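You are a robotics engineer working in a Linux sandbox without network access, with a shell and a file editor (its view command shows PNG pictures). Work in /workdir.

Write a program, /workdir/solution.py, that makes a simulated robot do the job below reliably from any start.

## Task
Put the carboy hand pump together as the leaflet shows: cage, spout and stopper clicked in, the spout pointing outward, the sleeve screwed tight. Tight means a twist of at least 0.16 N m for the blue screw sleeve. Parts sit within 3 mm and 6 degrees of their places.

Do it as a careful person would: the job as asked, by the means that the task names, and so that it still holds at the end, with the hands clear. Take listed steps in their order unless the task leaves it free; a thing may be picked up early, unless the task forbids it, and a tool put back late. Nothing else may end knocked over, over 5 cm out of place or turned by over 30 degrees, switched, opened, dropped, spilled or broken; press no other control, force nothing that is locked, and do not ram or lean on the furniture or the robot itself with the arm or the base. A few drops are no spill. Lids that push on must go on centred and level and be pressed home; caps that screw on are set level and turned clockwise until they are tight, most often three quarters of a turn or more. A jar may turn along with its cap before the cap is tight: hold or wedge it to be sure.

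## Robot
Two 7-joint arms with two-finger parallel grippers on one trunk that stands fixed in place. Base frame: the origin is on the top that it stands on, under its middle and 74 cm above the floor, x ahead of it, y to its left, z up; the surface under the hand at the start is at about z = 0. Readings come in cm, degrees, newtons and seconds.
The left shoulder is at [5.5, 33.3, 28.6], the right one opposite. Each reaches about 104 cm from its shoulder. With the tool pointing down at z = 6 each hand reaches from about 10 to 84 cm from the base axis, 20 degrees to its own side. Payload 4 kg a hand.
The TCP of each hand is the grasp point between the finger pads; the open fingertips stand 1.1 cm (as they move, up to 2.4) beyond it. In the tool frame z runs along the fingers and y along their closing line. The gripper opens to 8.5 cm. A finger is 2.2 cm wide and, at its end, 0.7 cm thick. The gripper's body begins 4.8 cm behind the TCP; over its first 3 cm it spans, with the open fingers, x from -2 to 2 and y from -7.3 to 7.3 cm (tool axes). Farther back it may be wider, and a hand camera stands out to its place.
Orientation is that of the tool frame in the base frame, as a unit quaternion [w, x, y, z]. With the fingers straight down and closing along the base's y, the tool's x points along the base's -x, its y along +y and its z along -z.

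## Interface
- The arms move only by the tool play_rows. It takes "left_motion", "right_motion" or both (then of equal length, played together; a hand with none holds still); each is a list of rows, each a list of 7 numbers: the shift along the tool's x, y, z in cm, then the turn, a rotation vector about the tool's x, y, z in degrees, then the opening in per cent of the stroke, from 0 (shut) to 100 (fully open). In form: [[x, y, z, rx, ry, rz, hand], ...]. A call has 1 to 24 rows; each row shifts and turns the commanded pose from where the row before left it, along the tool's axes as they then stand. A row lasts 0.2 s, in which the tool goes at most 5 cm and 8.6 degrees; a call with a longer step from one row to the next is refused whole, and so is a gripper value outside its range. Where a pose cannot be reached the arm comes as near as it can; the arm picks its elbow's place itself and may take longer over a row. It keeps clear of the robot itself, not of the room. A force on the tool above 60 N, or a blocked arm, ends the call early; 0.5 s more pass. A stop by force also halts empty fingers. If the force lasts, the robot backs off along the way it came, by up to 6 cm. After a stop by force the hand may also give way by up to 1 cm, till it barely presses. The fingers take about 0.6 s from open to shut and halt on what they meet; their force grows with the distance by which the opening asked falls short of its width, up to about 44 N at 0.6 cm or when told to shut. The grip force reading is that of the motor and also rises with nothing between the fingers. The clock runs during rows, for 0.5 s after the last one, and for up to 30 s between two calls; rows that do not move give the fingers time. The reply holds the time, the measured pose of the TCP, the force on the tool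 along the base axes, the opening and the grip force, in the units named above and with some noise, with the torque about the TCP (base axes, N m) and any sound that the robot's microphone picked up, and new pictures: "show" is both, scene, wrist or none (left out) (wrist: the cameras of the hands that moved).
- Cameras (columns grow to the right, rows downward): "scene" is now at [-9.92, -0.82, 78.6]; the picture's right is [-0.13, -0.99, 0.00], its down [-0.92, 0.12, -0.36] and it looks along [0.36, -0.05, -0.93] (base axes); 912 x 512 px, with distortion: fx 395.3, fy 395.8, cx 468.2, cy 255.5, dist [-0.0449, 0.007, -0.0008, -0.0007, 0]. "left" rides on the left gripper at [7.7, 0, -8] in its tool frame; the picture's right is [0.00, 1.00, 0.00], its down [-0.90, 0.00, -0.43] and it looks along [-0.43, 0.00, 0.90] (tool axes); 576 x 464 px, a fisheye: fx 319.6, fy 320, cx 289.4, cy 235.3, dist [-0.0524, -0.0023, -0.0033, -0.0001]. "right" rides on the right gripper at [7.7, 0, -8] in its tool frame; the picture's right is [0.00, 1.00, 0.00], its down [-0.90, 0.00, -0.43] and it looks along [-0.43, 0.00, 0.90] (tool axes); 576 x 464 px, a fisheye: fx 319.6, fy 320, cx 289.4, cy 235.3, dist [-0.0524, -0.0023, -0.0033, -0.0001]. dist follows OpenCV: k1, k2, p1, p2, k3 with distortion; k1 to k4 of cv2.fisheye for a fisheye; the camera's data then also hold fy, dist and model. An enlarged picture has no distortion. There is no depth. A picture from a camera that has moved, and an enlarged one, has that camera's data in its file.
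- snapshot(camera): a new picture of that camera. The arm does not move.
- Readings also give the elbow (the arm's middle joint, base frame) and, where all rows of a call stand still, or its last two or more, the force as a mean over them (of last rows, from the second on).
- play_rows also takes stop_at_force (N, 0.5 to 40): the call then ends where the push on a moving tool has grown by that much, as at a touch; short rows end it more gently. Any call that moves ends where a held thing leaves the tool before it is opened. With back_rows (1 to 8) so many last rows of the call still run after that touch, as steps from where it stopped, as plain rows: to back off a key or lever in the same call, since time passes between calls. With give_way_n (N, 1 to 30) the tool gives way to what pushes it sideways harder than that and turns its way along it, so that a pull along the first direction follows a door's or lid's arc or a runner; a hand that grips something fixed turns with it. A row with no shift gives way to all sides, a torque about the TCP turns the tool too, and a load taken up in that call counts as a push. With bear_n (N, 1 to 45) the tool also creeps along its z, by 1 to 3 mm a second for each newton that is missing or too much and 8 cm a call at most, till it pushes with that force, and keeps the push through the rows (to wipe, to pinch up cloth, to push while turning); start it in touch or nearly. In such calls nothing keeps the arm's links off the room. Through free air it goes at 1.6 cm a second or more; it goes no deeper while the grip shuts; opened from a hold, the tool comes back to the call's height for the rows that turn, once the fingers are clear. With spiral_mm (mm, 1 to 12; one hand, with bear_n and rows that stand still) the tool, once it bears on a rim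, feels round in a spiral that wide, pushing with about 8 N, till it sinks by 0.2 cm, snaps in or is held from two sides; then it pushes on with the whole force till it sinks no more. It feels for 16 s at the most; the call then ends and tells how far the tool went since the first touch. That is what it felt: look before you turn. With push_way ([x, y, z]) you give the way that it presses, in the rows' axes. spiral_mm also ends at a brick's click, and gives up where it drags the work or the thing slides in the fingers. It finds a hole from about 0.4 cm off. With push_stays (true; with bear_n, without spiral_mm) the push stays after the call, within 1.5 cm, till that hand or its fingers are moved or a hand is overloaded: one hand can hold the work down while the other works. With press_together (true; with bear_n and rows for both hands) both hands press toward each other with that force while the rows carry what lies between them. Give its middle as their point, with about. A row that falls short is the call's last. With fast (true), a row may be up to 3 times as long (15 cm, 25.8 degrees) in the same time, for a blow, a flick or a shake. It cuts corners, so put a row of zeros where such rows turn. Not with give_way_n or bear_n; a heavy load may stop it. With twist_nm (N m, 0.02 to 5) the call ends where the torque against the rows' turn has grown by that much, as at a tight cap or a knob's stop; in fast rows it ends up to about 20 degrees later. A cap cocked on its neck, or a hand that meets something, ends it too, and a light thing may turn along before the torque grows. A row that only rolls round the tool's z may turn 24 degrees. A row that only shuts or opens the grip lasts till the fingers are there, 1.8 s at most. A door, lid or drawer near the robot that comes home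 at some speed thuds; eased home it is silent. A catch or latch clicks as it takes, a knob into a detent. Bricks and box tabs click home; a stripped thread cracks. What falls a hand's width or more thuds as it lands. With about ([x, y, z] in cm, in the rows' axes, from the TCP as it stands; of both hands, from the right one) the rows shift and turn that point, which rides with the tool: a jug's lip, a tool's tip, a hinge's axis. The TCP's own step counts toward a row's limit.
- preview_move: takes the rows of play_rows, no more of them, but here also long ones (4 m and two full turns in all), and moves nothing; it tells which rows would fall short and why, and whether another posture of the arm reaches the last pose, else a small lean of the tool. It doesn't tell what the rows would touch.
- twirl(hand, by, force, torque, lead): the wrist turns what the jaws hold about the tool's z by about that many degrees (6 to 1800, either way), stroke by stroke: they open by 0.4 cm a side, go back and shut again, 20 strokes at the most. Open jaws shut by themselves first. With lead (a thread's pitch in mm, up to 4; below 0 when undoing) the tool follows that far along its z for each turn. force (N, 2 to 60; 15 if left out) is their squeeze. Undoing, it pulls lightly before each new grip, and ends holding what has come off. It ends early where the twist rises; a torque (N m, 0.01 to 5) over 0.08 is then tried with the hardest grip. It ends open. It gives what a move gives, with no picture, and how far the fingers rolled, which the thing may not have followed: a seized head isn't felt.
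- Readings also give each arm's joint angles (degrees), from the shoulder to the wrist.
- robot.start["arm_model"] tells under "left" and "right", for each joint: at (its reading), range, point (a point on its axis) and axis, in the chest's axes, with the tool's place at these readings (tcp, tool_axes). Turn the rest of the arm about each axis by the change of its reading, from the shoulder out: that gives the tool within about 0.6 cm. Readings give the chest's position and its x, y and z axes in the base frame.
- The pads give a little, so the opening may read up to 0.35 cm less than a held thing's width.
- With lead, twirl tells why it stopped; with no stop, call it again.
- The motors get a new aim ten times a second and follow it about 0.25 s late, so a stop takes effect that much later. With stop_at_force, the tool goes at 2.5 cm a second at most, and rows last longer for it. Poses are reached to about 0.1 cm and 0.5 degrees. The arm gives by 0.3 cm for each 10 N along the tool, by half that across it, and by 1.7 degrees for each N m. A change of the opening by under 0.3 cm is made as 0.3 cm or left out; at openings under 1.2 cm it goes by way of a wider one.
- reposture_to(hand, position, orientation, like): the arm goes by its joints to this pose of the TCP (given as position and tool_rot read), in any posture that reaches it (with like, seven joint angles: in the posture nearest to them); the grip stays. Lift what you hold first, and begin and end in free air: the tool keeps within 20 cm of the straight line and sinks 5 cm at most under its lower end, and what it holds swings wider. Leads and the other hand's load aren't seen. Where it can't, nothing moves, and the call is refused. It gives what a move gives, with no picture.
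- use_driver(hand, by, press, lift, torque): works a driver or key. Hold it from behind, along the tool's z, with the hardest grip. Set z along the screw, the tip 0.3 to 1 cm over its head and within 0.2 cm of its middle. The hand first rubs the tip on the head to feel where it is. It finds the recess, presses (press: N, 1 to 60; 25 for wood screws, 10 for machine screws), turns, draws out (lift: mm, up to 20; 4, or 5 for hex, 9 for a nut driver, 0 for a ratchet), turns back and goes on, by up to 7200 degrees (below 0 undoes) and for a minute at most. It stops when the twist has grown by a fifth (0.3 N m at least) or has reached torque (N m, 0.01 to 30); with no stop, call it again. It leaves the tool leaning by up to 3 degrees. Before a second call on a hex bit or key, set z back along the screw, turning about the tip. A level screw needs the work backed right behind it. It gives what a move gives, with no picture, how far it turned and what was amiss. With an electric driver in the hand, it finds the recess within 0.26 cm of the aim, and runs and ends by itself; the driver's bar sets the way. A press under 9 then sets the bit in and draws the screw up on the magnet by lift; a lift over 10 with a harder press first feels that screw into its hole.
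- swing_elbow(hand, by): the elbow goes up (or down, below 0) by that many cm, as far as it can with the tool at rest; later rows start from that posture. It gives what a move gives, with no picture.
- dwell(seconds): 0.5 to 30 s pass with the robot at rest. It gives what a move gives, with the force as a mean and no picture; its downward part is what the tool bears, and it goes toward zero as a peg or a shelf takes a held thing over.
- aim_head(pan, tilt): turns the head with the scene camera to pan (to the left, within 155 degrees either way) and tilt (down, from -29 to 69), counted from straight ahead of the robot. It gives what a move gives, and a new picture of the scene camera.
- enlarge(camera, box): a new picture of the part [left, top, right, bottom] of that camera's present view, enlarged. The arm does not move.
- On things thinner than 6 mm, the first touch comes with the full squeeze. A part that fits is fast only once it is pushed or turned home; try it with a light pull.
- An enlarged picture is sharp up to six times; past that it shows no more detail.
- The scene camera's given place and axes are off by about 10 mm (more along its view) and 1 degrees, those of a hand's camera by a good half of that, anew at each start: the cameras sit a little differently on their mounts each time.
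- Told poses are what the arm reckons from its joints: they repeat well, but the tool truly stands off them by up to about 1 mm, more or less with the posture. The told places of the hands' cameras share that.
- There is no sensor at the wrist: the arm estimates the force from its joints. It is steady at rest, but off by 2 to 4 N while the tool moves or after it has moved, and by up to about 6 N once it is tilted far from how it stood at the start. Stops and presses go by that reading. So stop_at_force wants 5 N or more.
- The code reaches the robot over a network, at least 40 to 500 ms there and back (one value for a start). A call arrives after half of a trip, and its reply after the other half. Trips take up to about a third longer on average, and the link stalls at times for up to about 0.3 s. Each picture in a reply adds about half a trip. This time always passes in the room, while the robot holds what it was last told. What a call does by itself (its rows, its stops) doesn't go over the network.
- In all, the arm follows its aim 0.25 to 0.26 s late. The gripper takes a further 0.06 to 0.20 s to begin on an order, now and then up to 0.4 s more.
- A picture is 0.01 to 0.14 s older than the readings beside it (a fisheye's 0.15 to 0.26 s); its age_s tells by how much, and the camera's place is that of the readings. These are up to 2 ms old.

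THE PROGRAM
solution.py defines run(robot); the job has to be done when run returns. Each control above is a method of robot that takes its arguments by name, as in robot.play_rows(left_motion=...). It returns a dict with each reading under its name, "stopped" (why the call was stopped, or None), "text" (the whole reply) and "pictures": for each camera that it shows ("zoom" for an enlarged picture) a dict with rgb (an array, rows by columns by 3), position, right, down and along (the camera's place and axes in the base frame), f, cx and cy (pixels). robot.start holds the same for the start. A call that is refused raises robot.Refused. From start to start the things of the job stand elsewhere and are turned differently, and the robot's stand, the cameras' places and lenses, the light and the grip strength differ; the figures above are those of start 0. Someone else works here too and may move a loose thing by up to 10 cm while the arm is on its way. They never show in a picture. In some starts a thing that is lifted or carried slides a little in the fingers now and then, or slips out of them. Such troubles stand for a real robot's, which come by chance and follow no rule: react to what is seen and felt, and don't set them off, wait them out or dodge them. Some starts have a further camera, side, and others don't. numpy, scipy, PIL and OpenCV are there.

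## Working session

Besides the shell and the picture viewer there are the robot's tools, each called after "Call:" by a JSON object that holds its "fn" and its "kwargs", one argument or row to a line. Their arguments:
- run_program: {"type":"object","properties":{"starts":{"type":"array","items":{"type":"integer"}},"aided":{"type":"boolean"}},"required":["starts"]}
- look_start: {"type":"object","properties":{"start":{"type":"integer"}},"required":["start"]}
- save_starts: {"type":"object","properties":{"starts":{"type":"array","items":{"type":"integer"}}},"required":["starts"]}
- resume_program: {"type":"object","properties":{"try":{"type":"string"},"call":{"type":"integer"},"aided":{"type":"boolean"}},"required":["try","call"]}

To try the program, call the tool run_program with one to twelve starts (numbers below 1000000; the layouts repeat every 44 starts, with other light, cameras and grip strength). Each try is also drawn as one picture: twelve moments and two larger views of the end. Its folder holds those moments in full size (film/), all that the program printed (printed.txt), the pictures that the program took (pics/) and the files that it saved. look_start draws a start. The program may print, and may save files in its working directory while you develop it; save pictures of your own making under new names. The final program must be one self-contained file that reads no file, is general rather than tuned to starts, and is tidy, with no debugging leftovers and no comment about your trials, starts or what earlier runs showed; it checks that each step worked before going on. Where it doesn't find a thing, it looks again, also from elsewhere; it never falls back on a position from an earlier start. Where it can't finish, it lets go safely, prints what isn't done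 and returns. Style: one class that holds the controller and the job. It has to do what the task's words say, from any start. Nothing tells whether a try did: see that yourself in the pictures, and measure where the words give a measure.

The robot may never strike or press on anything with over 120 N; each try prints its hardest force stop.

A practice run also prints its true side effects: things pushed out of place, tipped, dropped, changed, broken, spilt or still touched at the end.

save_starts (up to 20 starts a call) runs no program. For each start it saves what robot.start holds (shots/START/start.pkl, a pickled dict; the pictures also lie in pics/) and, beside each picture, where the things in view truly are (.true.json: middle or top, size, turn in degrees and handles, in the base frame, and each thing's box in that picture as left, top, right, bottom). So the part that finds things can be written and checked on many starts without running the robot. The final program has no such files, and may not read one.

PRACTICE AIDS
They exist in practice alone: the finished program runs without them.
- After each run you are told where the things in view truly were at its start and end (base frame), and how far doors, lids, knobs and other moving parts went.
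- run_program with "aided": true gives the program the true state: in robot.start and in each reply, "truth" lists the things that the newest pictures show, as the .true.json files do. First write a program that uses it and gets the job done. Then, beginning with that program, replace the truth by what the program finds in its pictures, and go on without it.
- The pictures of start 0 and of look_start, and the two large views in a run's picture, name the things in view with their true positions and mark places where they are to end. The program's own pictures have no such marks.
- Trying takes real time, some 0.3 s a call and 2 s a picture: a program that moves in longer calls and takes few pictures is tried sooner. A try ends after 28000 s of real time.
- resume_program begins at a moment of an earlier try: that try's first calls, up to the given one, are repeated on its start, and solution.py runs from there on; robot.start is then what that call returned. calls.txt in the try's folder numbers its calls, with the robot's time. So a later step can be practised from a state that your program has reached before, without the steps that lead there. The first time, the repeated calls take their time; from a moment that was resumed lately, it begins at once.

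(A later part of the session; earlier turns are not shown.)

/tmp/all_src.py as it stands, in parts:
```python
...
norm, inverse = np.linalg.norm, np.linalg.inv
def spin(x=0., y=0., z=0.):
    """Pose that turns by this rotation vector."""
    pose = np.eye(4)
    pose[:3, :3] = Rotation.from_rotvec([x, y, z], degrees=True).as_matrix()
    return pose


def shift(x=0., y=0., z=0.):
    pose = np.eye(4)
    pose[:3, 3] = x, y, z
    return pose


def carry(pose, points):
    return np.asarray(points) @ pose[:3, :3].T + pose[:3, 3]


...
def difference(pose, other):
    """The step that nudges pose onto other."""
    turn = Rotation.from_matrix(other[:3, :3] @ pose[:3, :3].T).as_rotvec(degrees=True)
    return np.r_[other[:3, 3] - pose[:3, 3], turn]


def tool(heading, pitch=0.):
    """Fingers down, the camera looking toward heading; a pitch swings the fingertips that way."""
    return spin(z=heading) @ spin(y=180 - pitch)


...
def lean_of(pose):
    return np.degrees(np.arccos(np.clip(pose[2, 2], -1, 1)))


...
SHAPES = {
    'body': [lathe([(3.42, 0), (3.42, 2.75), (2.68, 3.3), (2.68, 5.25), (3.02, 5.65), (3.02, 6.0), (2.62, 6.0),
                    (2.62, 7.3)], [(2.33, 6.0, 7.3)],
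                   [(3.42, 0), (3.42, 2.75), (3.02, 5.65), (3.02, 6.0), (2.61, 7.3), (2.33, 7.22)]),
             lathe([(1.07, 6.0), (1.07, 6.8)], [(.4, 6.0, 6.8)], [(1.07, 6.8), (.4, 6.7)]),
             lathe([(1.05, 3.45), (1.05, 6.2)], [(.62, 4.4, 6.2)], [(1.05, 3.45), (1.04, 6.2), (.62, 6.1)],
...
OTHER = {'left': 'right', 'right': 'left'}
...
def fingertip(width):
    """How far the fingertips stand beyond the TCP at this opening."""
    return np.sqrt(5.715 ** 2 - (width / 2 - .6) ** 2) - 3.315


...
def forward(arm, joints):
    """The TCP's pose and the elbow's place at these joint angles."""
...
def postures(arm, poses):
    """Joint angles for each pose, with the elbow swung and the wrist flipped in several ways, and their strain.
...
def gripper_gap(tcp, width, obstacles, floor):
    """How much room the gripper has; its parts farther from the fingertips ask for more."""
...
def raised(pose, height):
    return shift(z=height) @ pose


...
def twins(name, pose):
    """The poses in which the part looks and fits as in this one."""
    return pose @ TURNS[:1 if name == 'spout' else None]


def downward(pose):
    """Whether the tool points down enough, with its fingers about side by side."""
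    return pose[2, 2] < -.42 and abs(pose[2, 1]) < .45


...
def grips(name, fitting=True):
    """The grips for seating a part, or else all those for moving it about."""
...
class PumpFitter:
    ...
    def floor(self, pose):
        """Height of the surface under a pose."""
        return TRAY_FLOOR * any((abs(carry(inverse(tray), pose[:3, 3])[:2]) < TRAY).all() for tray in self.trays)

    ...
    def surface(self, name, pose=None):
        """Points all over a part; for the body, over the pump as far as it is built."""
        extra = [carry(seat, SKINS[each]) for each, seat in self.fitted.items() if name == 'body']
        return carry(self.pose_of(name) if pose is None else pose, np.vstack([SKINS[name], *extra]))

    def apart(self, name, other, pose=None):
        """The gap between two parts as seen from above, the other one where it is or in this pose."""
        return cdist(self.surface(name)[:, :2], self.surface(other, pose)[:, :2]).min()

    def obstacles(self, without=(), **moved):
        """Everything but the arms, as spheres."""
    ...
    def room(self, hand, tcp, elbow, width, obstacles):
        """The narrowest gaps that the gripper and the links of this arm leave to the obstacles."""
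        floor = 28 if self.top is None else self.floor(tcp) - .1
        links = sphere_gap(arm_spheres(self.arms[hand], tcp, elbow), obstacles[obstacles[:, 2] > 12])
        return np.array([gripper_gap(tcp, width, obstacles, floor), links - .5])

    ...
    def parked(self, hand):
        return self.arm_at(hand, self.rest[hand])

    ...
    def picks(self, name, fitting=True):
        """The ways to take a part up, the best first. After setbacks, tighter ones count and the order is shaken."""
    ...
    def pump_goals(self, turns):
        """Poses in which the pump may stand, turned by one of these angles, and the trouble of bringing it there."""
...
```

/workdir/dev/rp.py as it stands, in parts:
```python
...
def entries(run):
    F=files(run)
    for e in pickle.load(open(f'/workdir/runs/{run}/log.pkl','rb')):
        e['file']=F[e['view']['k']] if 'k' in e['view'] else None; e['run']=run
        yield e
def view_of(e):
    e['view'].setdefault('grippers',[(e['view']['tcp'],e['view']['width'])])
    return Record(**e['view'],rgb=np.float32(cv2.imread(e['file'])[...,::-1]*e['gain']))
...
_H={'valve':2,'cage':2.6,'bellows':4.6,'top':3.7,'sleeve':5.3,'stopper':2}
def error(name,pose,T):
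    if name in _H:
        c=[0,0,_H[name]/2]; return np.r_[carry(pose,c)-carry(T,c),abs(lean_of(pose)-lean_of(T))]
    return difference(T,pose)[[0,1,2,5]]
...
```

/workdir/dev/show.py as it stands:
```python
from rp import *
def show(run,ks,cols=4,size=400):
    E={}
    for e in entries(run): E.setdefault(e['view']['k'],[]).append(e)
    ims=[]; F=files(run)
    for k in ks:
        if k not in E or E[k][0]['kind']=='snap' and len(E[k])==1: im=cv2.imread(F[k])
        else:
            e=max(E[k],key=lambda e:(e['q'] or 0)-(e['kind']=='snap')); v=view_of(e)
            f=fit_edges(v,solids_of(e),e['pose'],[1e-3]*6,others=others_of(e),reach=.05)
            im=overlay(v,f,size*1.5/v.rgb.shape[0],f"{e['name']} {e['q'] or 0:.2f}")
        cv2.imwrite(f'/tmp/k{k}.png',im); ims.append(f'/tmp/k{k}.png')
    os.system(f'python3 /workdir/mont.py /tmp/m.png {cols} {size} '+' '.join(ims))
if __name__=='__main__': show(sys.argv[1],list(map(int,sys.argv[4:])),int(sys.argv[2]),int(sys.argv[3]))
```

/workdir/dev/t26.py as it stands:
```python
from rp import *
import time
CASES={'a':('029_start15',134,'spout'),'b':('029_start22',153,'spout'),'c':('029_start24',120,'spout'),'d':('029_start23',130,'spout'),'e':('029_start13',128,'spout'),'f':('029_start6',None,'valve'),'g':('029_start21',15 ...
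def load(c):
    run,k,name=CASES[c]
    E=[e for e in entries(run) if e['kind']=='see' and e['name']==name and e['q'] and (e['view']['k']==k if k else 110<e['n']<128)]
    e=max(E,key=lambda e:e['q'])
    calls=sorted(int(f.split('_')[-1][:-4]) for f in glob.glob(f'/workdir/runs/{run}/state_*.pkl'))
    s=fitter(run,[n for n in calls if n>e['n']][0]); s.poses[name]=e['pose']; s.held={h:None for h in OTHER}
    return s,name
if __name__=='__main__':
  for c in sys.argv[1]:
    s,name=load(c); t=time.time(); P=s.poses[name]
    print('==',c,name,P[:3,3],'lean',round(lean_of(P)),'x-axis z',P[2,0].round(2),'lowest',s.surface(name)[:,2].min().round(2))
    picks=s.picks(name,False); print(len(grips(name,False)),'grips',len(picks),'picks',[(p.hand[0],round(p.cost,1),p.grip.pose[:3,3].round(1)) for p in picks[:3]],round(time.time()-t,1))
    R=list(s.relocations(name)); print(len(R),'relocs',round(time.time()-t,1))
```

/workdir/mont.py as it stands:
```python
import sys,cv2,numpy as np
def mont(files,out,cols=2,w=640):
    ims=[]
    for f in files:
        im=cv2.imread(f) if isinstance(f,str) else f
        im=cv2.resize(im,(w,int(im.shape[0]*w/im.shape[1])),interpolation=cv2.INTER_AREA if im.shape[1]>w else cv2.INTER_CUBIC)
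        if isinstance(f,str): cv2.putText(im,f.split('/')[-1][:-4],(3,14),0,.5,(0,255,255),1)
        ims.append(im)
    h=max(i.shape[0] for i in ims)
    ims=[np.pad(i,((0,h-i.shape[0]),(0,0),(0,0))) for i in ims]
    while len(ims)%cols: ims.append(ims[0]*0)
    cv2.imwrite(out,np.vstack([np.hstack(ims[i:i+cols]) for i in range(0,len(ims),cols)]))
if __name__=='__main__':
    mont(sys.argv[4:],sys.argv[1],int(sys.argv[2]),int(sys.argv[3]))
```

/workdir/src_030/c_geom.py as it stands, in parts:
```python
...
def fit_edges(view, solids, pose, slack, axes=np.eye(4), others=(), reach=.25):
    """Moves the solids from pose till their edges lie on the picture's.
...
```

View /tmp/m.png

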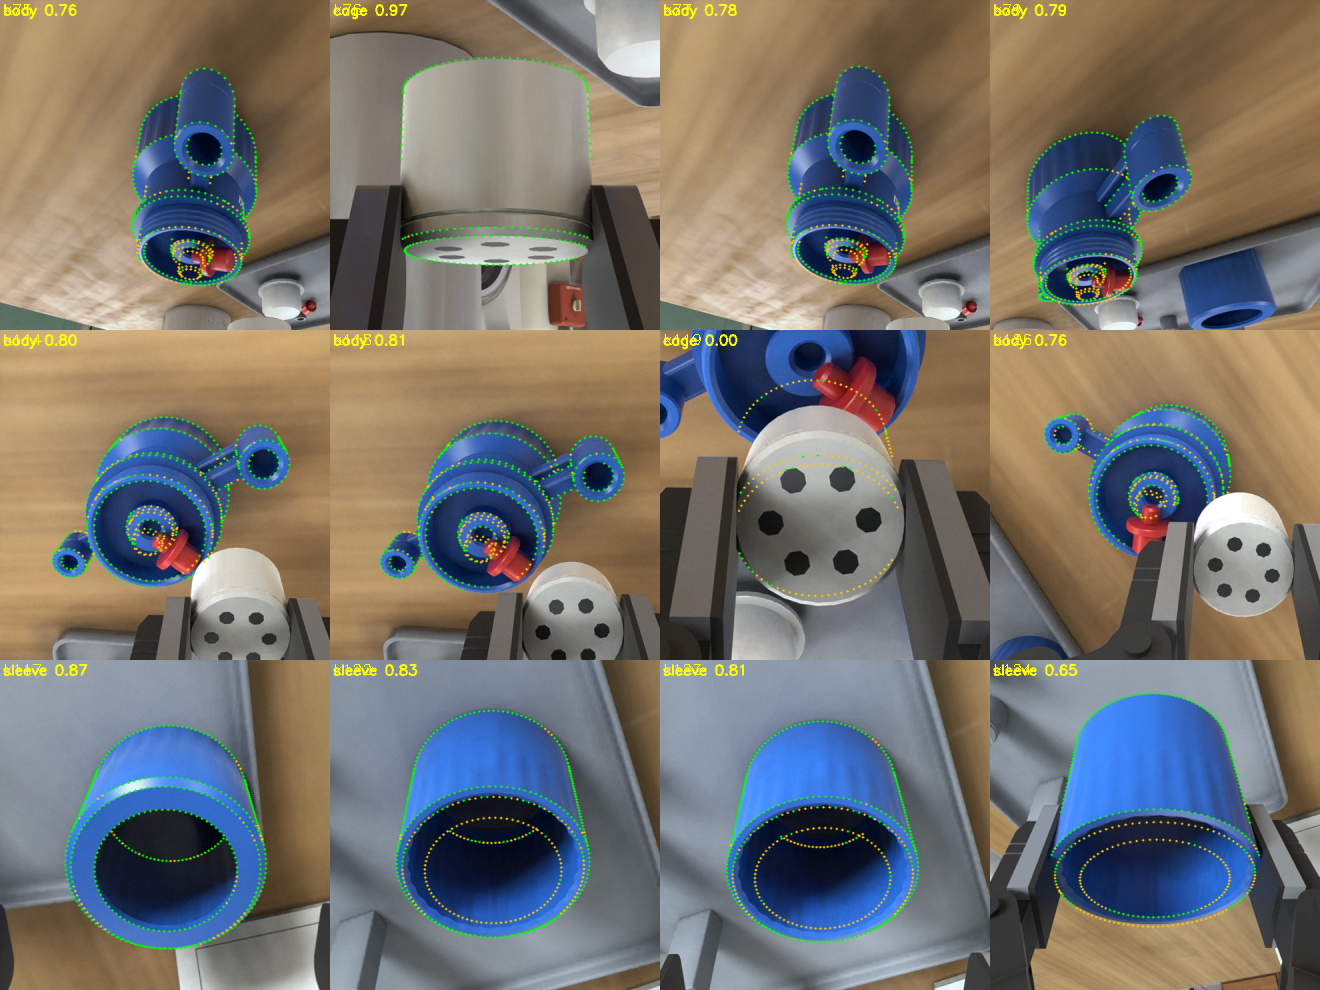

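```bash
cd /workdir; W=150 ./lg 031_start15 122 180 'unseen|leaflet|PLAN.*None 0' | head -40; echo; W=150 ./lg 031_start13 700 790 'route|unseen|leaflet|PLAN.*None 0' | cut -c1-140 | head -12; echo; W=150 ./lg 031_start24 597 647 'route|unseen|leaflet' | head -24
```

```text
[124] DROPPED cage [31.76 1.3 13.52]
[124] PRINT cage: test drop
[124] SETBACK
[130] STEP cage
[130] route right [27.92 -18.89 35.99] [32 -7 0 103 0 84 148] 2 0.0s
[133] route left [27.93 18.88 36.] [32 -7 0 103 0 84 148] 2 0.0s
[141] see#56 r cage 26 [27.43 -10.99 1.49] yaw -108 lean 90 q 0.74 share 0.49 sc 7.9 err [-0.09 0.02 0.09] tilt 90/89
[146] see#61 l cage 26 [20.4 -34.03 1.9] yaw -115 lean 90 q 1.00 share 0.71 sc 1.5 err [-7.12 -23.02 0.5] tilt 90/89
[154] route left [28. 32.87 36.] [0 -13 0 108 0 85 50] 2 0.0s
[156] route right [28.61 -8.31 11.4] [50 30 0 110 3 56 8] 2 0.0s
[160] see#70 r cage 1 [27.48 -11.09 1.4] yaw 67 lean 90 q 0.95 share 0.71 sc 14.9 err [-0.04 -0.08 0.] tilt 90/89
[160] see#70 r cage 26 [27.48 -11.09 1.41] yaw 65 lean 90 q 0.94 share 0.66 sc 14.9 err [-0.04 -0.08 0.01] tilt 90/89
[160] PLAN cage 12 ('left', 'cost 4.1 pitch 45', ([-1.29, 0. , 3.8]), None, None) 0.1s
[160] PICK cage left open 4.3 pitch 45 lean 45
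[160] route right [27.99 -32.87 35.99] [0 -13 0 108 0 85 50] 2 0.0s
[164] route left [28.81 -7.62 7.79] [33 42 0 122 95 -44 -23] 3 0.1s
[170] see#71 l cage 1 [27.56 -10.9 1.36] yaw 68 lean 90 q 0.90 share 0.80 sc 11.6 err [0.04 0.11 -0.04] tilt 90/89
[175] held#72 cage w 2.96 (([-0.03, 0.02, 0. , 0.05, -0.15, -0.05]), 'q 0.90', 'err [0.07 0.13 -0.09] tilt 90/89')
[175] route left [25.56 -13.99 14.92] [42 37 0 108 116 -51 132] 2 0.1s
[179] see#73 l body 1 [25.67 -15.76 0.01] yaw 36 lean 0 q 0.78 share 0.84 sc 54.0 err [0.11 0.08 0.01 -0.07]
[179] route left [26.41 -14.77 14.91] [42 39 0 102 120 -55 130] 2 0.0s

[700] SEAT#172 spout [0. -0.02 0.16 0.55 -1.28 1.26] q 0.81 share 0.67 ('true', ([8.59, 0.04, 8.5]), 0, 'yaw', 0.0, 'bodytilt', 0)
[700] STEP stopper
[709] see#173 r stopper 1 [30.48 -23.82 1.09] yaw 174 lean 90 q 0.84 share 0.80 sc 4.8 err [-0.11 -0.01 -0.11] tilt 90/90
[709] see#173 r stopper 26 [30.5 -23.82 1.11] yaw 170 lean 90 q 0.84 share 0.75 sc 4.6 err [-0.1 -0. -0.09] tilt 90/90
[709] see#173 r stopper 1 [29.52 -23.66 0.23] yaw -0 lean 0 q 0.51 share 0.71 sc 1.4 err [-0.07 0.04 0.03] tilt 0/90
[709] PRINT stopper: the stopper cannot be taken up
[709] SETBACK
[715] STEP stopper
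[718] see#174 r stopper 1 [30.43 -23.74 1.03] yaw 175 lean 90 q 0.85 share 0.69 sc 5.2 err [-0.16 0.05 -0.17] tilt 90/90
[718] see#174 r stopper 26 [30.49 -23.77 1.11] yaw 172 lean 90 q 0.81 share 0.63 sc 4.9 err [-0.11 0.03 -0.09] tilt 90/90
[718] see#174 r stopper 1 [29.93 -23.51 0.38] yaw 171 lean 22 q 0.66 share 0.61 sc 4.6 err [0.05 -0.05 0.11] tilt 22/90
[718] PRINT stopper: the stopper cannot be taken up

[597] DROPPED stopper [27.97 -12.25 12.2]
[597] PRINT stopper: test drop
[597] SETBACK
[603] STEP stopper
[612] see#170 r stopper 26 [17.88 -14.97 0.8] yaw -172 lean 90 q 0.81 share 0.76 sc 3.9 err [-0.03 0.01 0.] tilt 90/90
[613] see#171 l stopper 26 [74.44 -65.5 0.78] yaw 170 lean 90 q 0.57 share 0.39 sc 1.6 err [54.55 -50.6 -0.02] tilt 90/90
[622] PRINT stopper: the stopper is not where it was
[622] SETBACK
[628] STEP stopper
[636] see#176 r body 24 [26.13 -1.99 0.] yaw -94 lean 0 q 0.81 share 0.71 sc 76.5 err [-0. 0.09 0. -0.41]
[637] see#177 l body 24 [26.31 -2.03 0.01] yaw -94 lean 0 q 0.81 share 0.75 sc 66.5 err [0.18 0.06 0.01 -0.16]
[638] see#178 r stopper 26 [17.88 -14.96 0.8] yaw -172 lean 90 q 0.81 share 0.74 sc 4.0 err [-0.04 0.02 0.] tilt 90/90
[639] see#179 l stopper 26 [74.51 -65.53 0.79] yaw 168 lean 90 q 0.58 share 0.41 sc 1.7 err [54.62 -50.61 -0.01] tilt 90/90
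[646] see#180 r stopper 1 [17.93 -15.03 0.75] yaw 12 lean 90 q 0.88 share 0.76 sc 5.5 err [0.02 -0.05 -0.05] tilt 90/90
[646] see#180 r stopper 26 [17.94 -15.03 0.75] yaw 8 lean 90 q 0.88 share 0.72 sc 5.5 err [0.02 -0.05 -0.05] tilt 90/90
[646] see#180 r stopper 1 [18.82 -15.16 0.11] yaw -164 lean 25 q 0.61 share 0.54 sc 4.3 err [-0.05 0.06 0.22] tilt 25/90
[646] PLAN stopper 0 None 0.0s
[646] PRINT stopper: the stopper cannot be taken up
[646] SETBACK
```

```bash
cd /workdir; sed -n 122,128p runs/031_start15/calls.txt | cut -c1-200; cd dev; python3 show.py 031_start15 3 420 48 56 70; cp /tmp/m.png /tmp/a.png;  python3 show.py 031_start13 1 420 173; cp /tmp/m.png /tmp/b.png; python3 show.py 031_start24 2 420 172 180; cp /tmp/m.png /tmp/c.png; python3 -c "
import cv2,numpy as np
r=cv2.imread
cv2.imwrite('/tmp/m.png',np.vstack([r('/tmp/a.png'),np.hstack([r('/tmp/b.png'),r('/tmp/c.png')])]))"
cat > t27.py <<'E'
from t26 import *
CASES.update(h=('031_start13',173,'stopper'),i=('031_start24',180,'stopper'))
for c in 'hi':
    s,name=load(c); P=s.poses[name]; print({k:(v[:3,3],round(lean_of(v))) for k,v in s.poses.items()},s.stand[:3,3],[t[:3,3] for t in s.trays])
    O=s.obstacles([name]); R=[]
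    for g in grips(name,False):
        for T in twins(name,P)@g.pose:
            if downward(T):
                gap=gripper_gap(T,g.width+.6,O,s.floor(T)-.1); R.append((gap,gripper_gap(T,g.width+.6,O,-99),T,g))
    R.sort(key=lambda r:-r[0])
    for r in R[:3]: print(round(r[0],2),round(r[1],2),r[3].width,r[2][:3,3],r[2][:3,2],[round(gripper_gap(raised(r[2],h),r[3].width+.6,O,0),2) for h in (1,2,4)],[np.isfinite(postures(s.arms[h],[r[2]])[1]).any() for h in OTHER])
    for s.setbacks in (2,3,5): print(s.setbacks,len(s.picks(name,False)))
E
python3 t27.py | sed 's/np.float64//g'
```

```text
122 240.8 s play_rows
123 242.1 s play_rows
124 243.6 s play_rows
125 244.5 s play_rows
126 245.8 s play_rows
127 247.8 s play_rows
128 248.7 s play_rows
{'body': (array([28.47, -7.37,  0.14]), 0), 'stopper': (array([ 30.48, -23.82,   1.09]), 90)} [ 23.19 -33.53   0.56] [array([30., 16.,  0.]), array([ 26.5, -30. ,   0. ])]
0.99 0.99 1.2 [ 29.02 -24.21   4.06] [ 0.06  0.5  -0.87] [(1.86), (2.71), (2.78)] [np.False_, np.False_]
0.88 0.99 1.2 [ 28.97 -24.64   3.81] [ 0.06  0.5  -0.87] [(1.86), (2.71), (3.0)] [np.False_, np.False_]
0.82 0.99 1.2 [ 28.95 -24.87   3.71] [ 0.03  0.26 -0.97] [(1.69), (2.57), (2.9)] [np.True_, np.False_]
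2 0
3 0
5 22
{'body': (array([26.31, -2.03,  0.01]), 0), 'stopper': (array([ 17.94, -15.03,   0.75]), 90)} [ 28.46 -30.13   0.55] [array([ 30.5, -25.5,   0. ]), array([29., 21.,  0.])]
0.81 0.81 1.2 [ 19.55 -16.07   3.47] [-0.13  0.7  -0.71] [(1.52), (1.65), (1.35)] [np.False_, np.False_]
0.56 0.56 1.2 [ 19.49 -15.75   3.46] [-0.09  0.49 -0.87] [(0.46), (0.63), (1.27)] [np.True_, np.False_]
0.56 0.56 1.2 [ 19.49 -15.75   3.46] [-0.09  0.49 -0.87] [(0.46), (0.63), (1.27)] [np.True_, np.False_]
2 0
3 0
5 1
```

View /tmp/m.png

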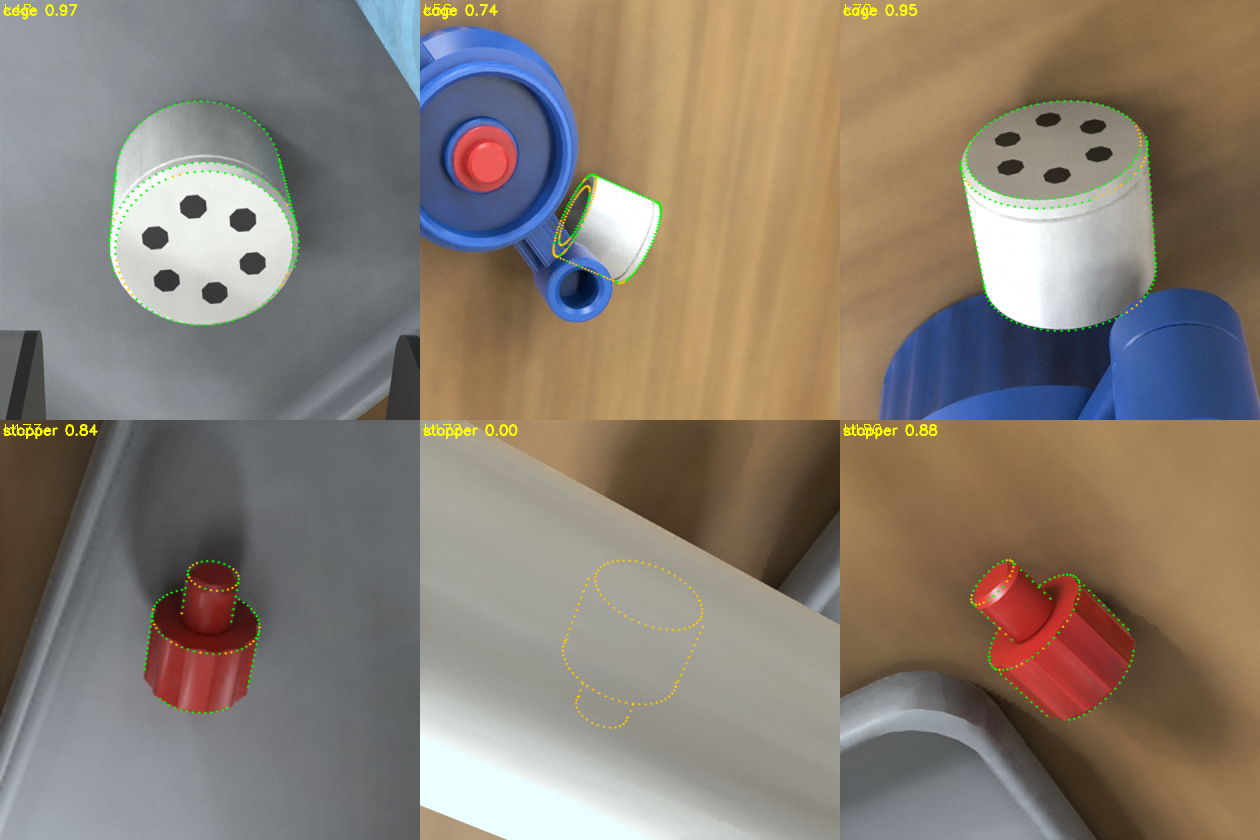

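```bash
cd /workdir/dev; cat > t27.py <<'E'
from t26 import *
CASES.update(h=('031_start13',173,'stopper'),i=('031_start24',180,'stopper'))
for c in 'hi':
    s,name=load(c); P=s.poses[name]; P=raised(P,max(0,s.floor(P)-s.surface(name)[:,2].min()))
    O=s.obstacles([name]); R=[]
    for g in grips(name,False):
        for T in twins(name,P)@g.pose:
            if downward(T):
              for h in OTHER:
                j,st=postures(s.arms[h],[T])
                if np.isfinite(st).any():
                    j=j[0,st[0].argmin()]; el=forward(s.arms[h],j)[1]
                    gap=gripper_gap(T,g.width+.6,O,s.floor(T)-.1); R.append((gap,h,T,g,s.room(h,T,el,g.width+.6,O),s.room(h,T,el,g.width+.6,s.parked(OTHER[h])),s.room(h,raised(T,4),el,g.width+.6,np.r_[O,s.parked(OTHER[h])]),j))
    R.sort(key=lambda r:-r[0])
    for h in OTHER:
      for r in [r for r in R if r[1]==h][:2]: print(round(r[0],2),r[1],r[3].width,r[2][:3,3],r[2][:3,2],*r[4:])
    body=s.poses['body']; print('apart',s.apart(name,'body'))
    G=[g for _,g in s.pump_goals([0])]; print([(difference(body,g)[:2].round(),round(s.apart(name,'body',g),1)) for g in G])
    poses = [body @ shift(z=5.8) @ tool(heading, pitch) @ shift(z=.8 - fingertip(6)) for heading in range(0, 360, 15) for pitch in (0, 25, 50)]
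    print(sorted(round(gripper_gap(p,7.6,s.obstacles(),0),2) for p in poses)[-5:])
E
python3 t27.py | sed 's/np.float64//g; s/array//g'
```

```text
0.93 left 1.2 [ 28.95 -24.87   3.82] [ 0.03  0.26 -0.97] [0.93 5.33] [ 0.93 -4.27] [ 2.9  -5.07] [71.49 69.68  0.   37.93  6.32 86.07 23.96]
0.8 left 1.2 [ 28.89 -25.35   3.69] [ 0.03  0.26 -0.97] [0.8  5.33] [ 0.8  -4.65] [ 3.   -5.45] [71.66 70.71  0.   35.77  6.27 87.2  23.93]
-0.09 right 1.6 [ 29.49 -24.26   3.25] [-0.23  0.28 -0.93] [-0.09  5.33] [-0.02 42.5 ] [1.11 5.33] [  18.58   37.76   24.83  133.23  -51.56   39.95 -132.98]
-0.09 right 1.6 [ 29.49 -24.26   3.25] [-0.23  0.28 -0.93] [-0.09  5.33] [-0.02 50.12] [1.11 5.33] [  0.24  35.33   0.   133.23 -34.4   29.62  27.83]
apart 3.2778216177042405
[(([0., 0.]), (3.3)), (([-4.,  0.]), (6.1)), (([ 0., -4.]), (1.0)), (([0., 4.]), (7.1)), (([4., 0.]), (3.1)), (([-4., -4.]), (5.0)), (([-4.,  4.]), (8.8)), (([ 4., -4.]), (0.1)), (([4., 4.]), (7.0)), (([-8.,  0.]), (9.7)), (([ 0., -8.]), (0.5)), (([0., 8.]), (11.0)), (([-8., -4.]), (8.9)), (([-8.,  4.]), (11.7)), (([-4.,  8.]), (12.2)), (([ 4., -8.]), (0.3)), (([4., 8.]), (11.0)), (([-8.,  8.]), (14.4))]
[(-0.04), (-0.04), (-0.04), (-0.04), (-0.04)]
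0.53 left 1.2 [ 19.49 -15.75   3.52] [-0.09  0.49 -0.87] [0.53 3.39] [ 1.   -2.02] [ 1.27 -4.79] [75.72 66.26 -0.   52.72  1.96 90.97  3.4 ]
0.53 left 1.2 [ 19.49 -15.75   3.52] [-0.09  0.49 -0.87] [ 0.53 -2.83] [ 1.   -1.61] [ 1.27 -4.79] [  87.39   69.4    32.28   52.72  -23.43   93.78 -161.77]
-0.03 right 2.0 [ 18.81 -14.27   2.81] [ 0.13 -0.7  -0.71] [-0.03  2.46] [ 0.01 17.84] [-0.35  2.46] [ 77.57  51.2    0.   113.25  18.55  59.57   6.91]
-0.03 right 2.0 [ 18.75 -13.92   2.45] [ 0.13 -0.7  -0.71] [-0.03 -9.54] [ 0.11 17.36] [-0.19 -9.54] [ 101.87   58.31   35.77  112.55  -10.19   57.61 -140.44]
apart 4.942313033516723
[(([0., 0.]), (4.9)), (([-4.,  0.]), (1.0)), (([ 0., -4.]), (5.0)), (([0., 4.]), (6.2)), (([4., 0.]), (8.9)), (([-4., -4.]), (1.0)), (([-4.,  4.]), (3.6)), (([ 4., -4.]), (9.0)), (([4., 4.]), (9.8)), (([-8.,  0.]), (0.1)), (([ 0., -8.]), (4.2)), (([0., 8.]), (9.1)), (([-8., -4.]), (0.0)), (([-8.,  4.]), (3.6)), (([-4., -8.]), (0.8)), (([-4.,  8.]), (7.4)), (([ 4., -8.]), (7.8)), (([4., 8.]), (11.8)), (([-8.,  8.]), (7.5))]
[(-0.04), (-0.04), (-0.04), (-0.04), (-0.04)]
```

```bash
cd /workdir/dev; grep -n "^def fit_edges" -A62 ../src/c_geom.py; cat > t29.py <<'E'
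from rp import *
from multiprocessing import Pool
def job(run):
    out=[]; done=set(); cnt={}
    for e in entries(run):
        n=e['name']
        if e['kind']!='see' or n not in('sleeve','cage','top','stopper','valve') or e['truth'] is None or not e['q'] or e['view']['k'] in done: continue
        L=lean_of(e['truth'])
        if 3<L<177 or norm(error(n,e['pose'],e['truth'])[:3])>1.5: continue
        cnt[n,L>90]=cnt.get((n,L>90),0)+1
        if cnt[n,L>90]>(3 if L>90 else 2) or L<90 and n not in('sleeve','cage'): continue
        done.add(e['view']['k']); v=view_of(e); c=carry(e['truth'],[0,0,_H[n]/2]); f=[]
        for t in (0,180):
            P=shift(*c)@spin(y=t)@shift(z=-_H[n]/2); f.append(fit_edges(v,SHAPES[n],P,[1,1,.12,.2,.2,.1]))
        out.append((n,L>90,round(f[1].score/max(f[0].score,.1),2),round(f[1].quality-f[0].quality,2),round(norm(v.eye[:3,3]-c))))
    return out
from rp import _H
if __name__=='__main__':
    R=sum(Pool(2).map(job,[r.split('/')[-1] for p in('028','029','031') for r in glob.glob(f'/workdir/runs/{p}_*')],1),[])
    for n in('sleeve','cage','top','stopper','valve'):
        for inv in (False,True):
            x=sorted([r[2:] for r in R if r[:2]==(n,inv)],reverse=not inv); print(n,inv,len(x),[tuple(map(float,a)) for a in x[:9]])
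E
python3 t29.py
```

```text
174:def fit_edges(view, solids, pose, slack, axes=np.eye(4), others=(), reach=.25):
175-    """Moves the solids from pose till their edges lie on the picture's.
176-
177-    slack tells how far they may go along and about the given axes; others are solids that may hide them.
178-    """
179-    image = cv2.GaussianBlur(np.sqrt(view.rgb + 8), (0, 0), 1.1)
180-    eye, start, turn = view.eye[:3, 3], pose, np.kron(np.eye(2), axes[:3, :3])
181-    stiffness = turn @ np.diag(1 / np.square(slack)) @ turn.T
182-    pixel = norm(pose[:3, 3] - eye) / view.focal[0]
183-    spacing = .06 * np.sqrt(sum(np.ptp(solid.outline[:, 1]) + solid.outline[:, 0].max() for solid in solids))
184-    for window in np.geomspace(reach, max(.035, 1.5 * pixel), 4):
185-        points, tangents = contours(solids, carry(inverse(pose), eye), spacing)
186-        seen = in_sight(view, carry(pose, points))
187-        seen[seen] = ~behind_solids(carry(pose, points[seen]), eye, placed(pose, solids) + list(others))
188-        points, tangents = points[seen], tangents[seen]
189-        if len(points) < 15:
190-            return Record(pose=pose, quality=0., score=0.)
191-        offsets = np.linspace(-2.5, 2.5, 2 * int(2.5 * window / pixel) + 3) * window / pixel
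192-        middles = (offsets[1:] + offsets[:-1]) / 2
193-        for _ in range(5):
194-            world = carry(pose, points)
195-            pixels = project(view, world)
196-            along = project(view, carry(pose, points + .01 * tangents)) - pixels
197-            along /= norm(along, axis=1, keepdims=True) + 1e-9
198-            across = along[:, ::-1] * [1, -1]
199-            line = np.clip(pixels[:, None] + offsets[:, None] * across[:, None], 0, np.array(image.shape[1::-1]) - 1)
200-            slope = norm(np.diff(sample(image, line), axis=1), axis=2) / (offsets[1] - offsets[0])
201-            power = np.maximum(slope - np.median(slope, axis=1, keepdims=True), 0) ** 2
202-            power *= np.exp(-.5 * (middles * pixel / window) ** 2)
203-            miss = power @ middles / (power.sum(1) + 1e-9)
204-            strength = power.max(1) / (power.max(1) + .06 ** 2)
205-            weight = strength / (1 + (miss * pixel / window) ** 2) * (40 / len(points)) / (window / pixel) ** 2
206-            rates = np.stack([((project(view, carry(nudge(pose, .01 * unit), points)) - pixels) * across).sum(1) / .01
207-                              for unit in np.eye(6)], 1)
208-            pose = nudge(pose, np.linalg.solve(rates.T * weight @ rates + stiffness,
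209-                                               rates.T * weight @ miss + stiffness @ difference(pose, start)))
210-    hit = strength * ramp(abs(miss) * pixel / window, 1.2, .6)
211-    shape = silhouette(view, placed(pose, solids), 1)
212-    trust = np.where(sample(shape, pixels[:, None] + across[:, None] * [[-3], [3]]).min(1) < .25, 1, .2)
213-    return Record(pose=pose, quality=np.average(hit, weights=trust), score=(hit - .5 * trust).sum() * spacing,
214-                  view=view, points=points, pixels=pixels + miss[:, None] * across, across=across, hit=hit)
215-
216-
217-def best_fit(fits):
218-    return max(filter(None, fits), key=lambda fit: fit.merit, default=None)
219-
220-
221-def adjust_mount(fits, pose):
222-    """The camera's offset and the pose on the table that explain these fits of one thing, and whether they do."""
223-    start = standing(pose)
224-
225-    def misses(unknown):
226-        mount, (x, y, yaw), wobble = unknown[:6], unknown[6:9], unknown[9:].reshape(-1, 3)
227-        found = [mount / .8, wobble.ravel() / .05]
228-        for fit, offset in zip(fits, wobble[1:] + wobble[0]):
229-            points = carry(nudge(start, np.r_[offset + [x, y, 0], 0, 0, yaw]), fit.points)
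230-            pixels = project(fit.view, points, fit.view.told @ nudge(np.eye(4), mount))
231-            found.append(((pixels - fit.pixels) * fit.across).sum(1) * fit.hit / 3)
232-        return np.concatenate(found)
233-
234-    result = least_squares(misses, np.zeros(12 + 3 * len(fits)), loss='soft_l1')
235-    agreed = np.sqrt(np.mean(result.fun ** 2)) < .3 and abs(result.x[9:]).max() < .3
236-    return result.x[:6], nudge(start, np.r_[result.x[6:8], 0, 0, 0, result.x[8]]), agreed
sleeve False 70 [(0.69, 0.0, 59.0), (0.67, -0.0, 61.0), (0.65, -0.04, 67.0), (0.64, -0.01, 57.0), (0.64, -0.01, 57.0), (0.64, -0.01, 57.0), (0.64, -0.02, 58.0), (0.64, -0.05, 67.0), (0.64, -0.05, 64.0)]
sleeve True 3 [(1.09, 0.07, 19.0), (1.17, 0.0, 63.0), (1.17, 0.08, 17.0)]
cage False 70 [(1.05, 0.01, 65.0), (1.05, -0.0, 65.0), (1.02, 0.02, 43.0), (1.02, 0.02, 43.0), (1.02, 0.01, 43.0), (1.0, 0.02, 42.0), (0.97, 0.02, 42.0), (0.9, 0.01, 43.0), (0.9, 0.0, 42.0)]
cage True 6 [(1.11, 0.04, 46.0), (1.13, -0.02, 47.0), (1.14, 0.04, 46.0), (1.16, 0.03, 42.0), (1.21, 0.03, 18.0), (1.62, 0.09, 15.0)]
top False 0 []
top True 18 [(3.86, 0.43, 46.0), (11.48, 0.51, 50.0), (23.0, 0.56, 42.0), (121.6, 0.54, 45.0), (142.91, 0.6, 15.0), (149.1, 0.59, 15.0), (162.12, 0.58, 17.0), (166.01, 0.62, 20.0), (167.32, 0.73, 18.0)]
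stopper False 0 []
stopper True 3 [(1.65, 0.09, 16.0), (2.33, 0.21, 45.0), (8.09, 0.45, 18.0)]
valve False 0 []
valve True 9 [(1.3, 0.07, 46.0), (1.72, 0.2, 17.0), (1.93, 0.28, 19.0), (2.01, 0.16, 20.0), (2.02, 0.07, 46.0), (2.54, 0.35, 18.0), (2.93, 0.36, 16.0), (3.12, 0.27, 56.0), (3.53, 0.39, 18.0)]
```

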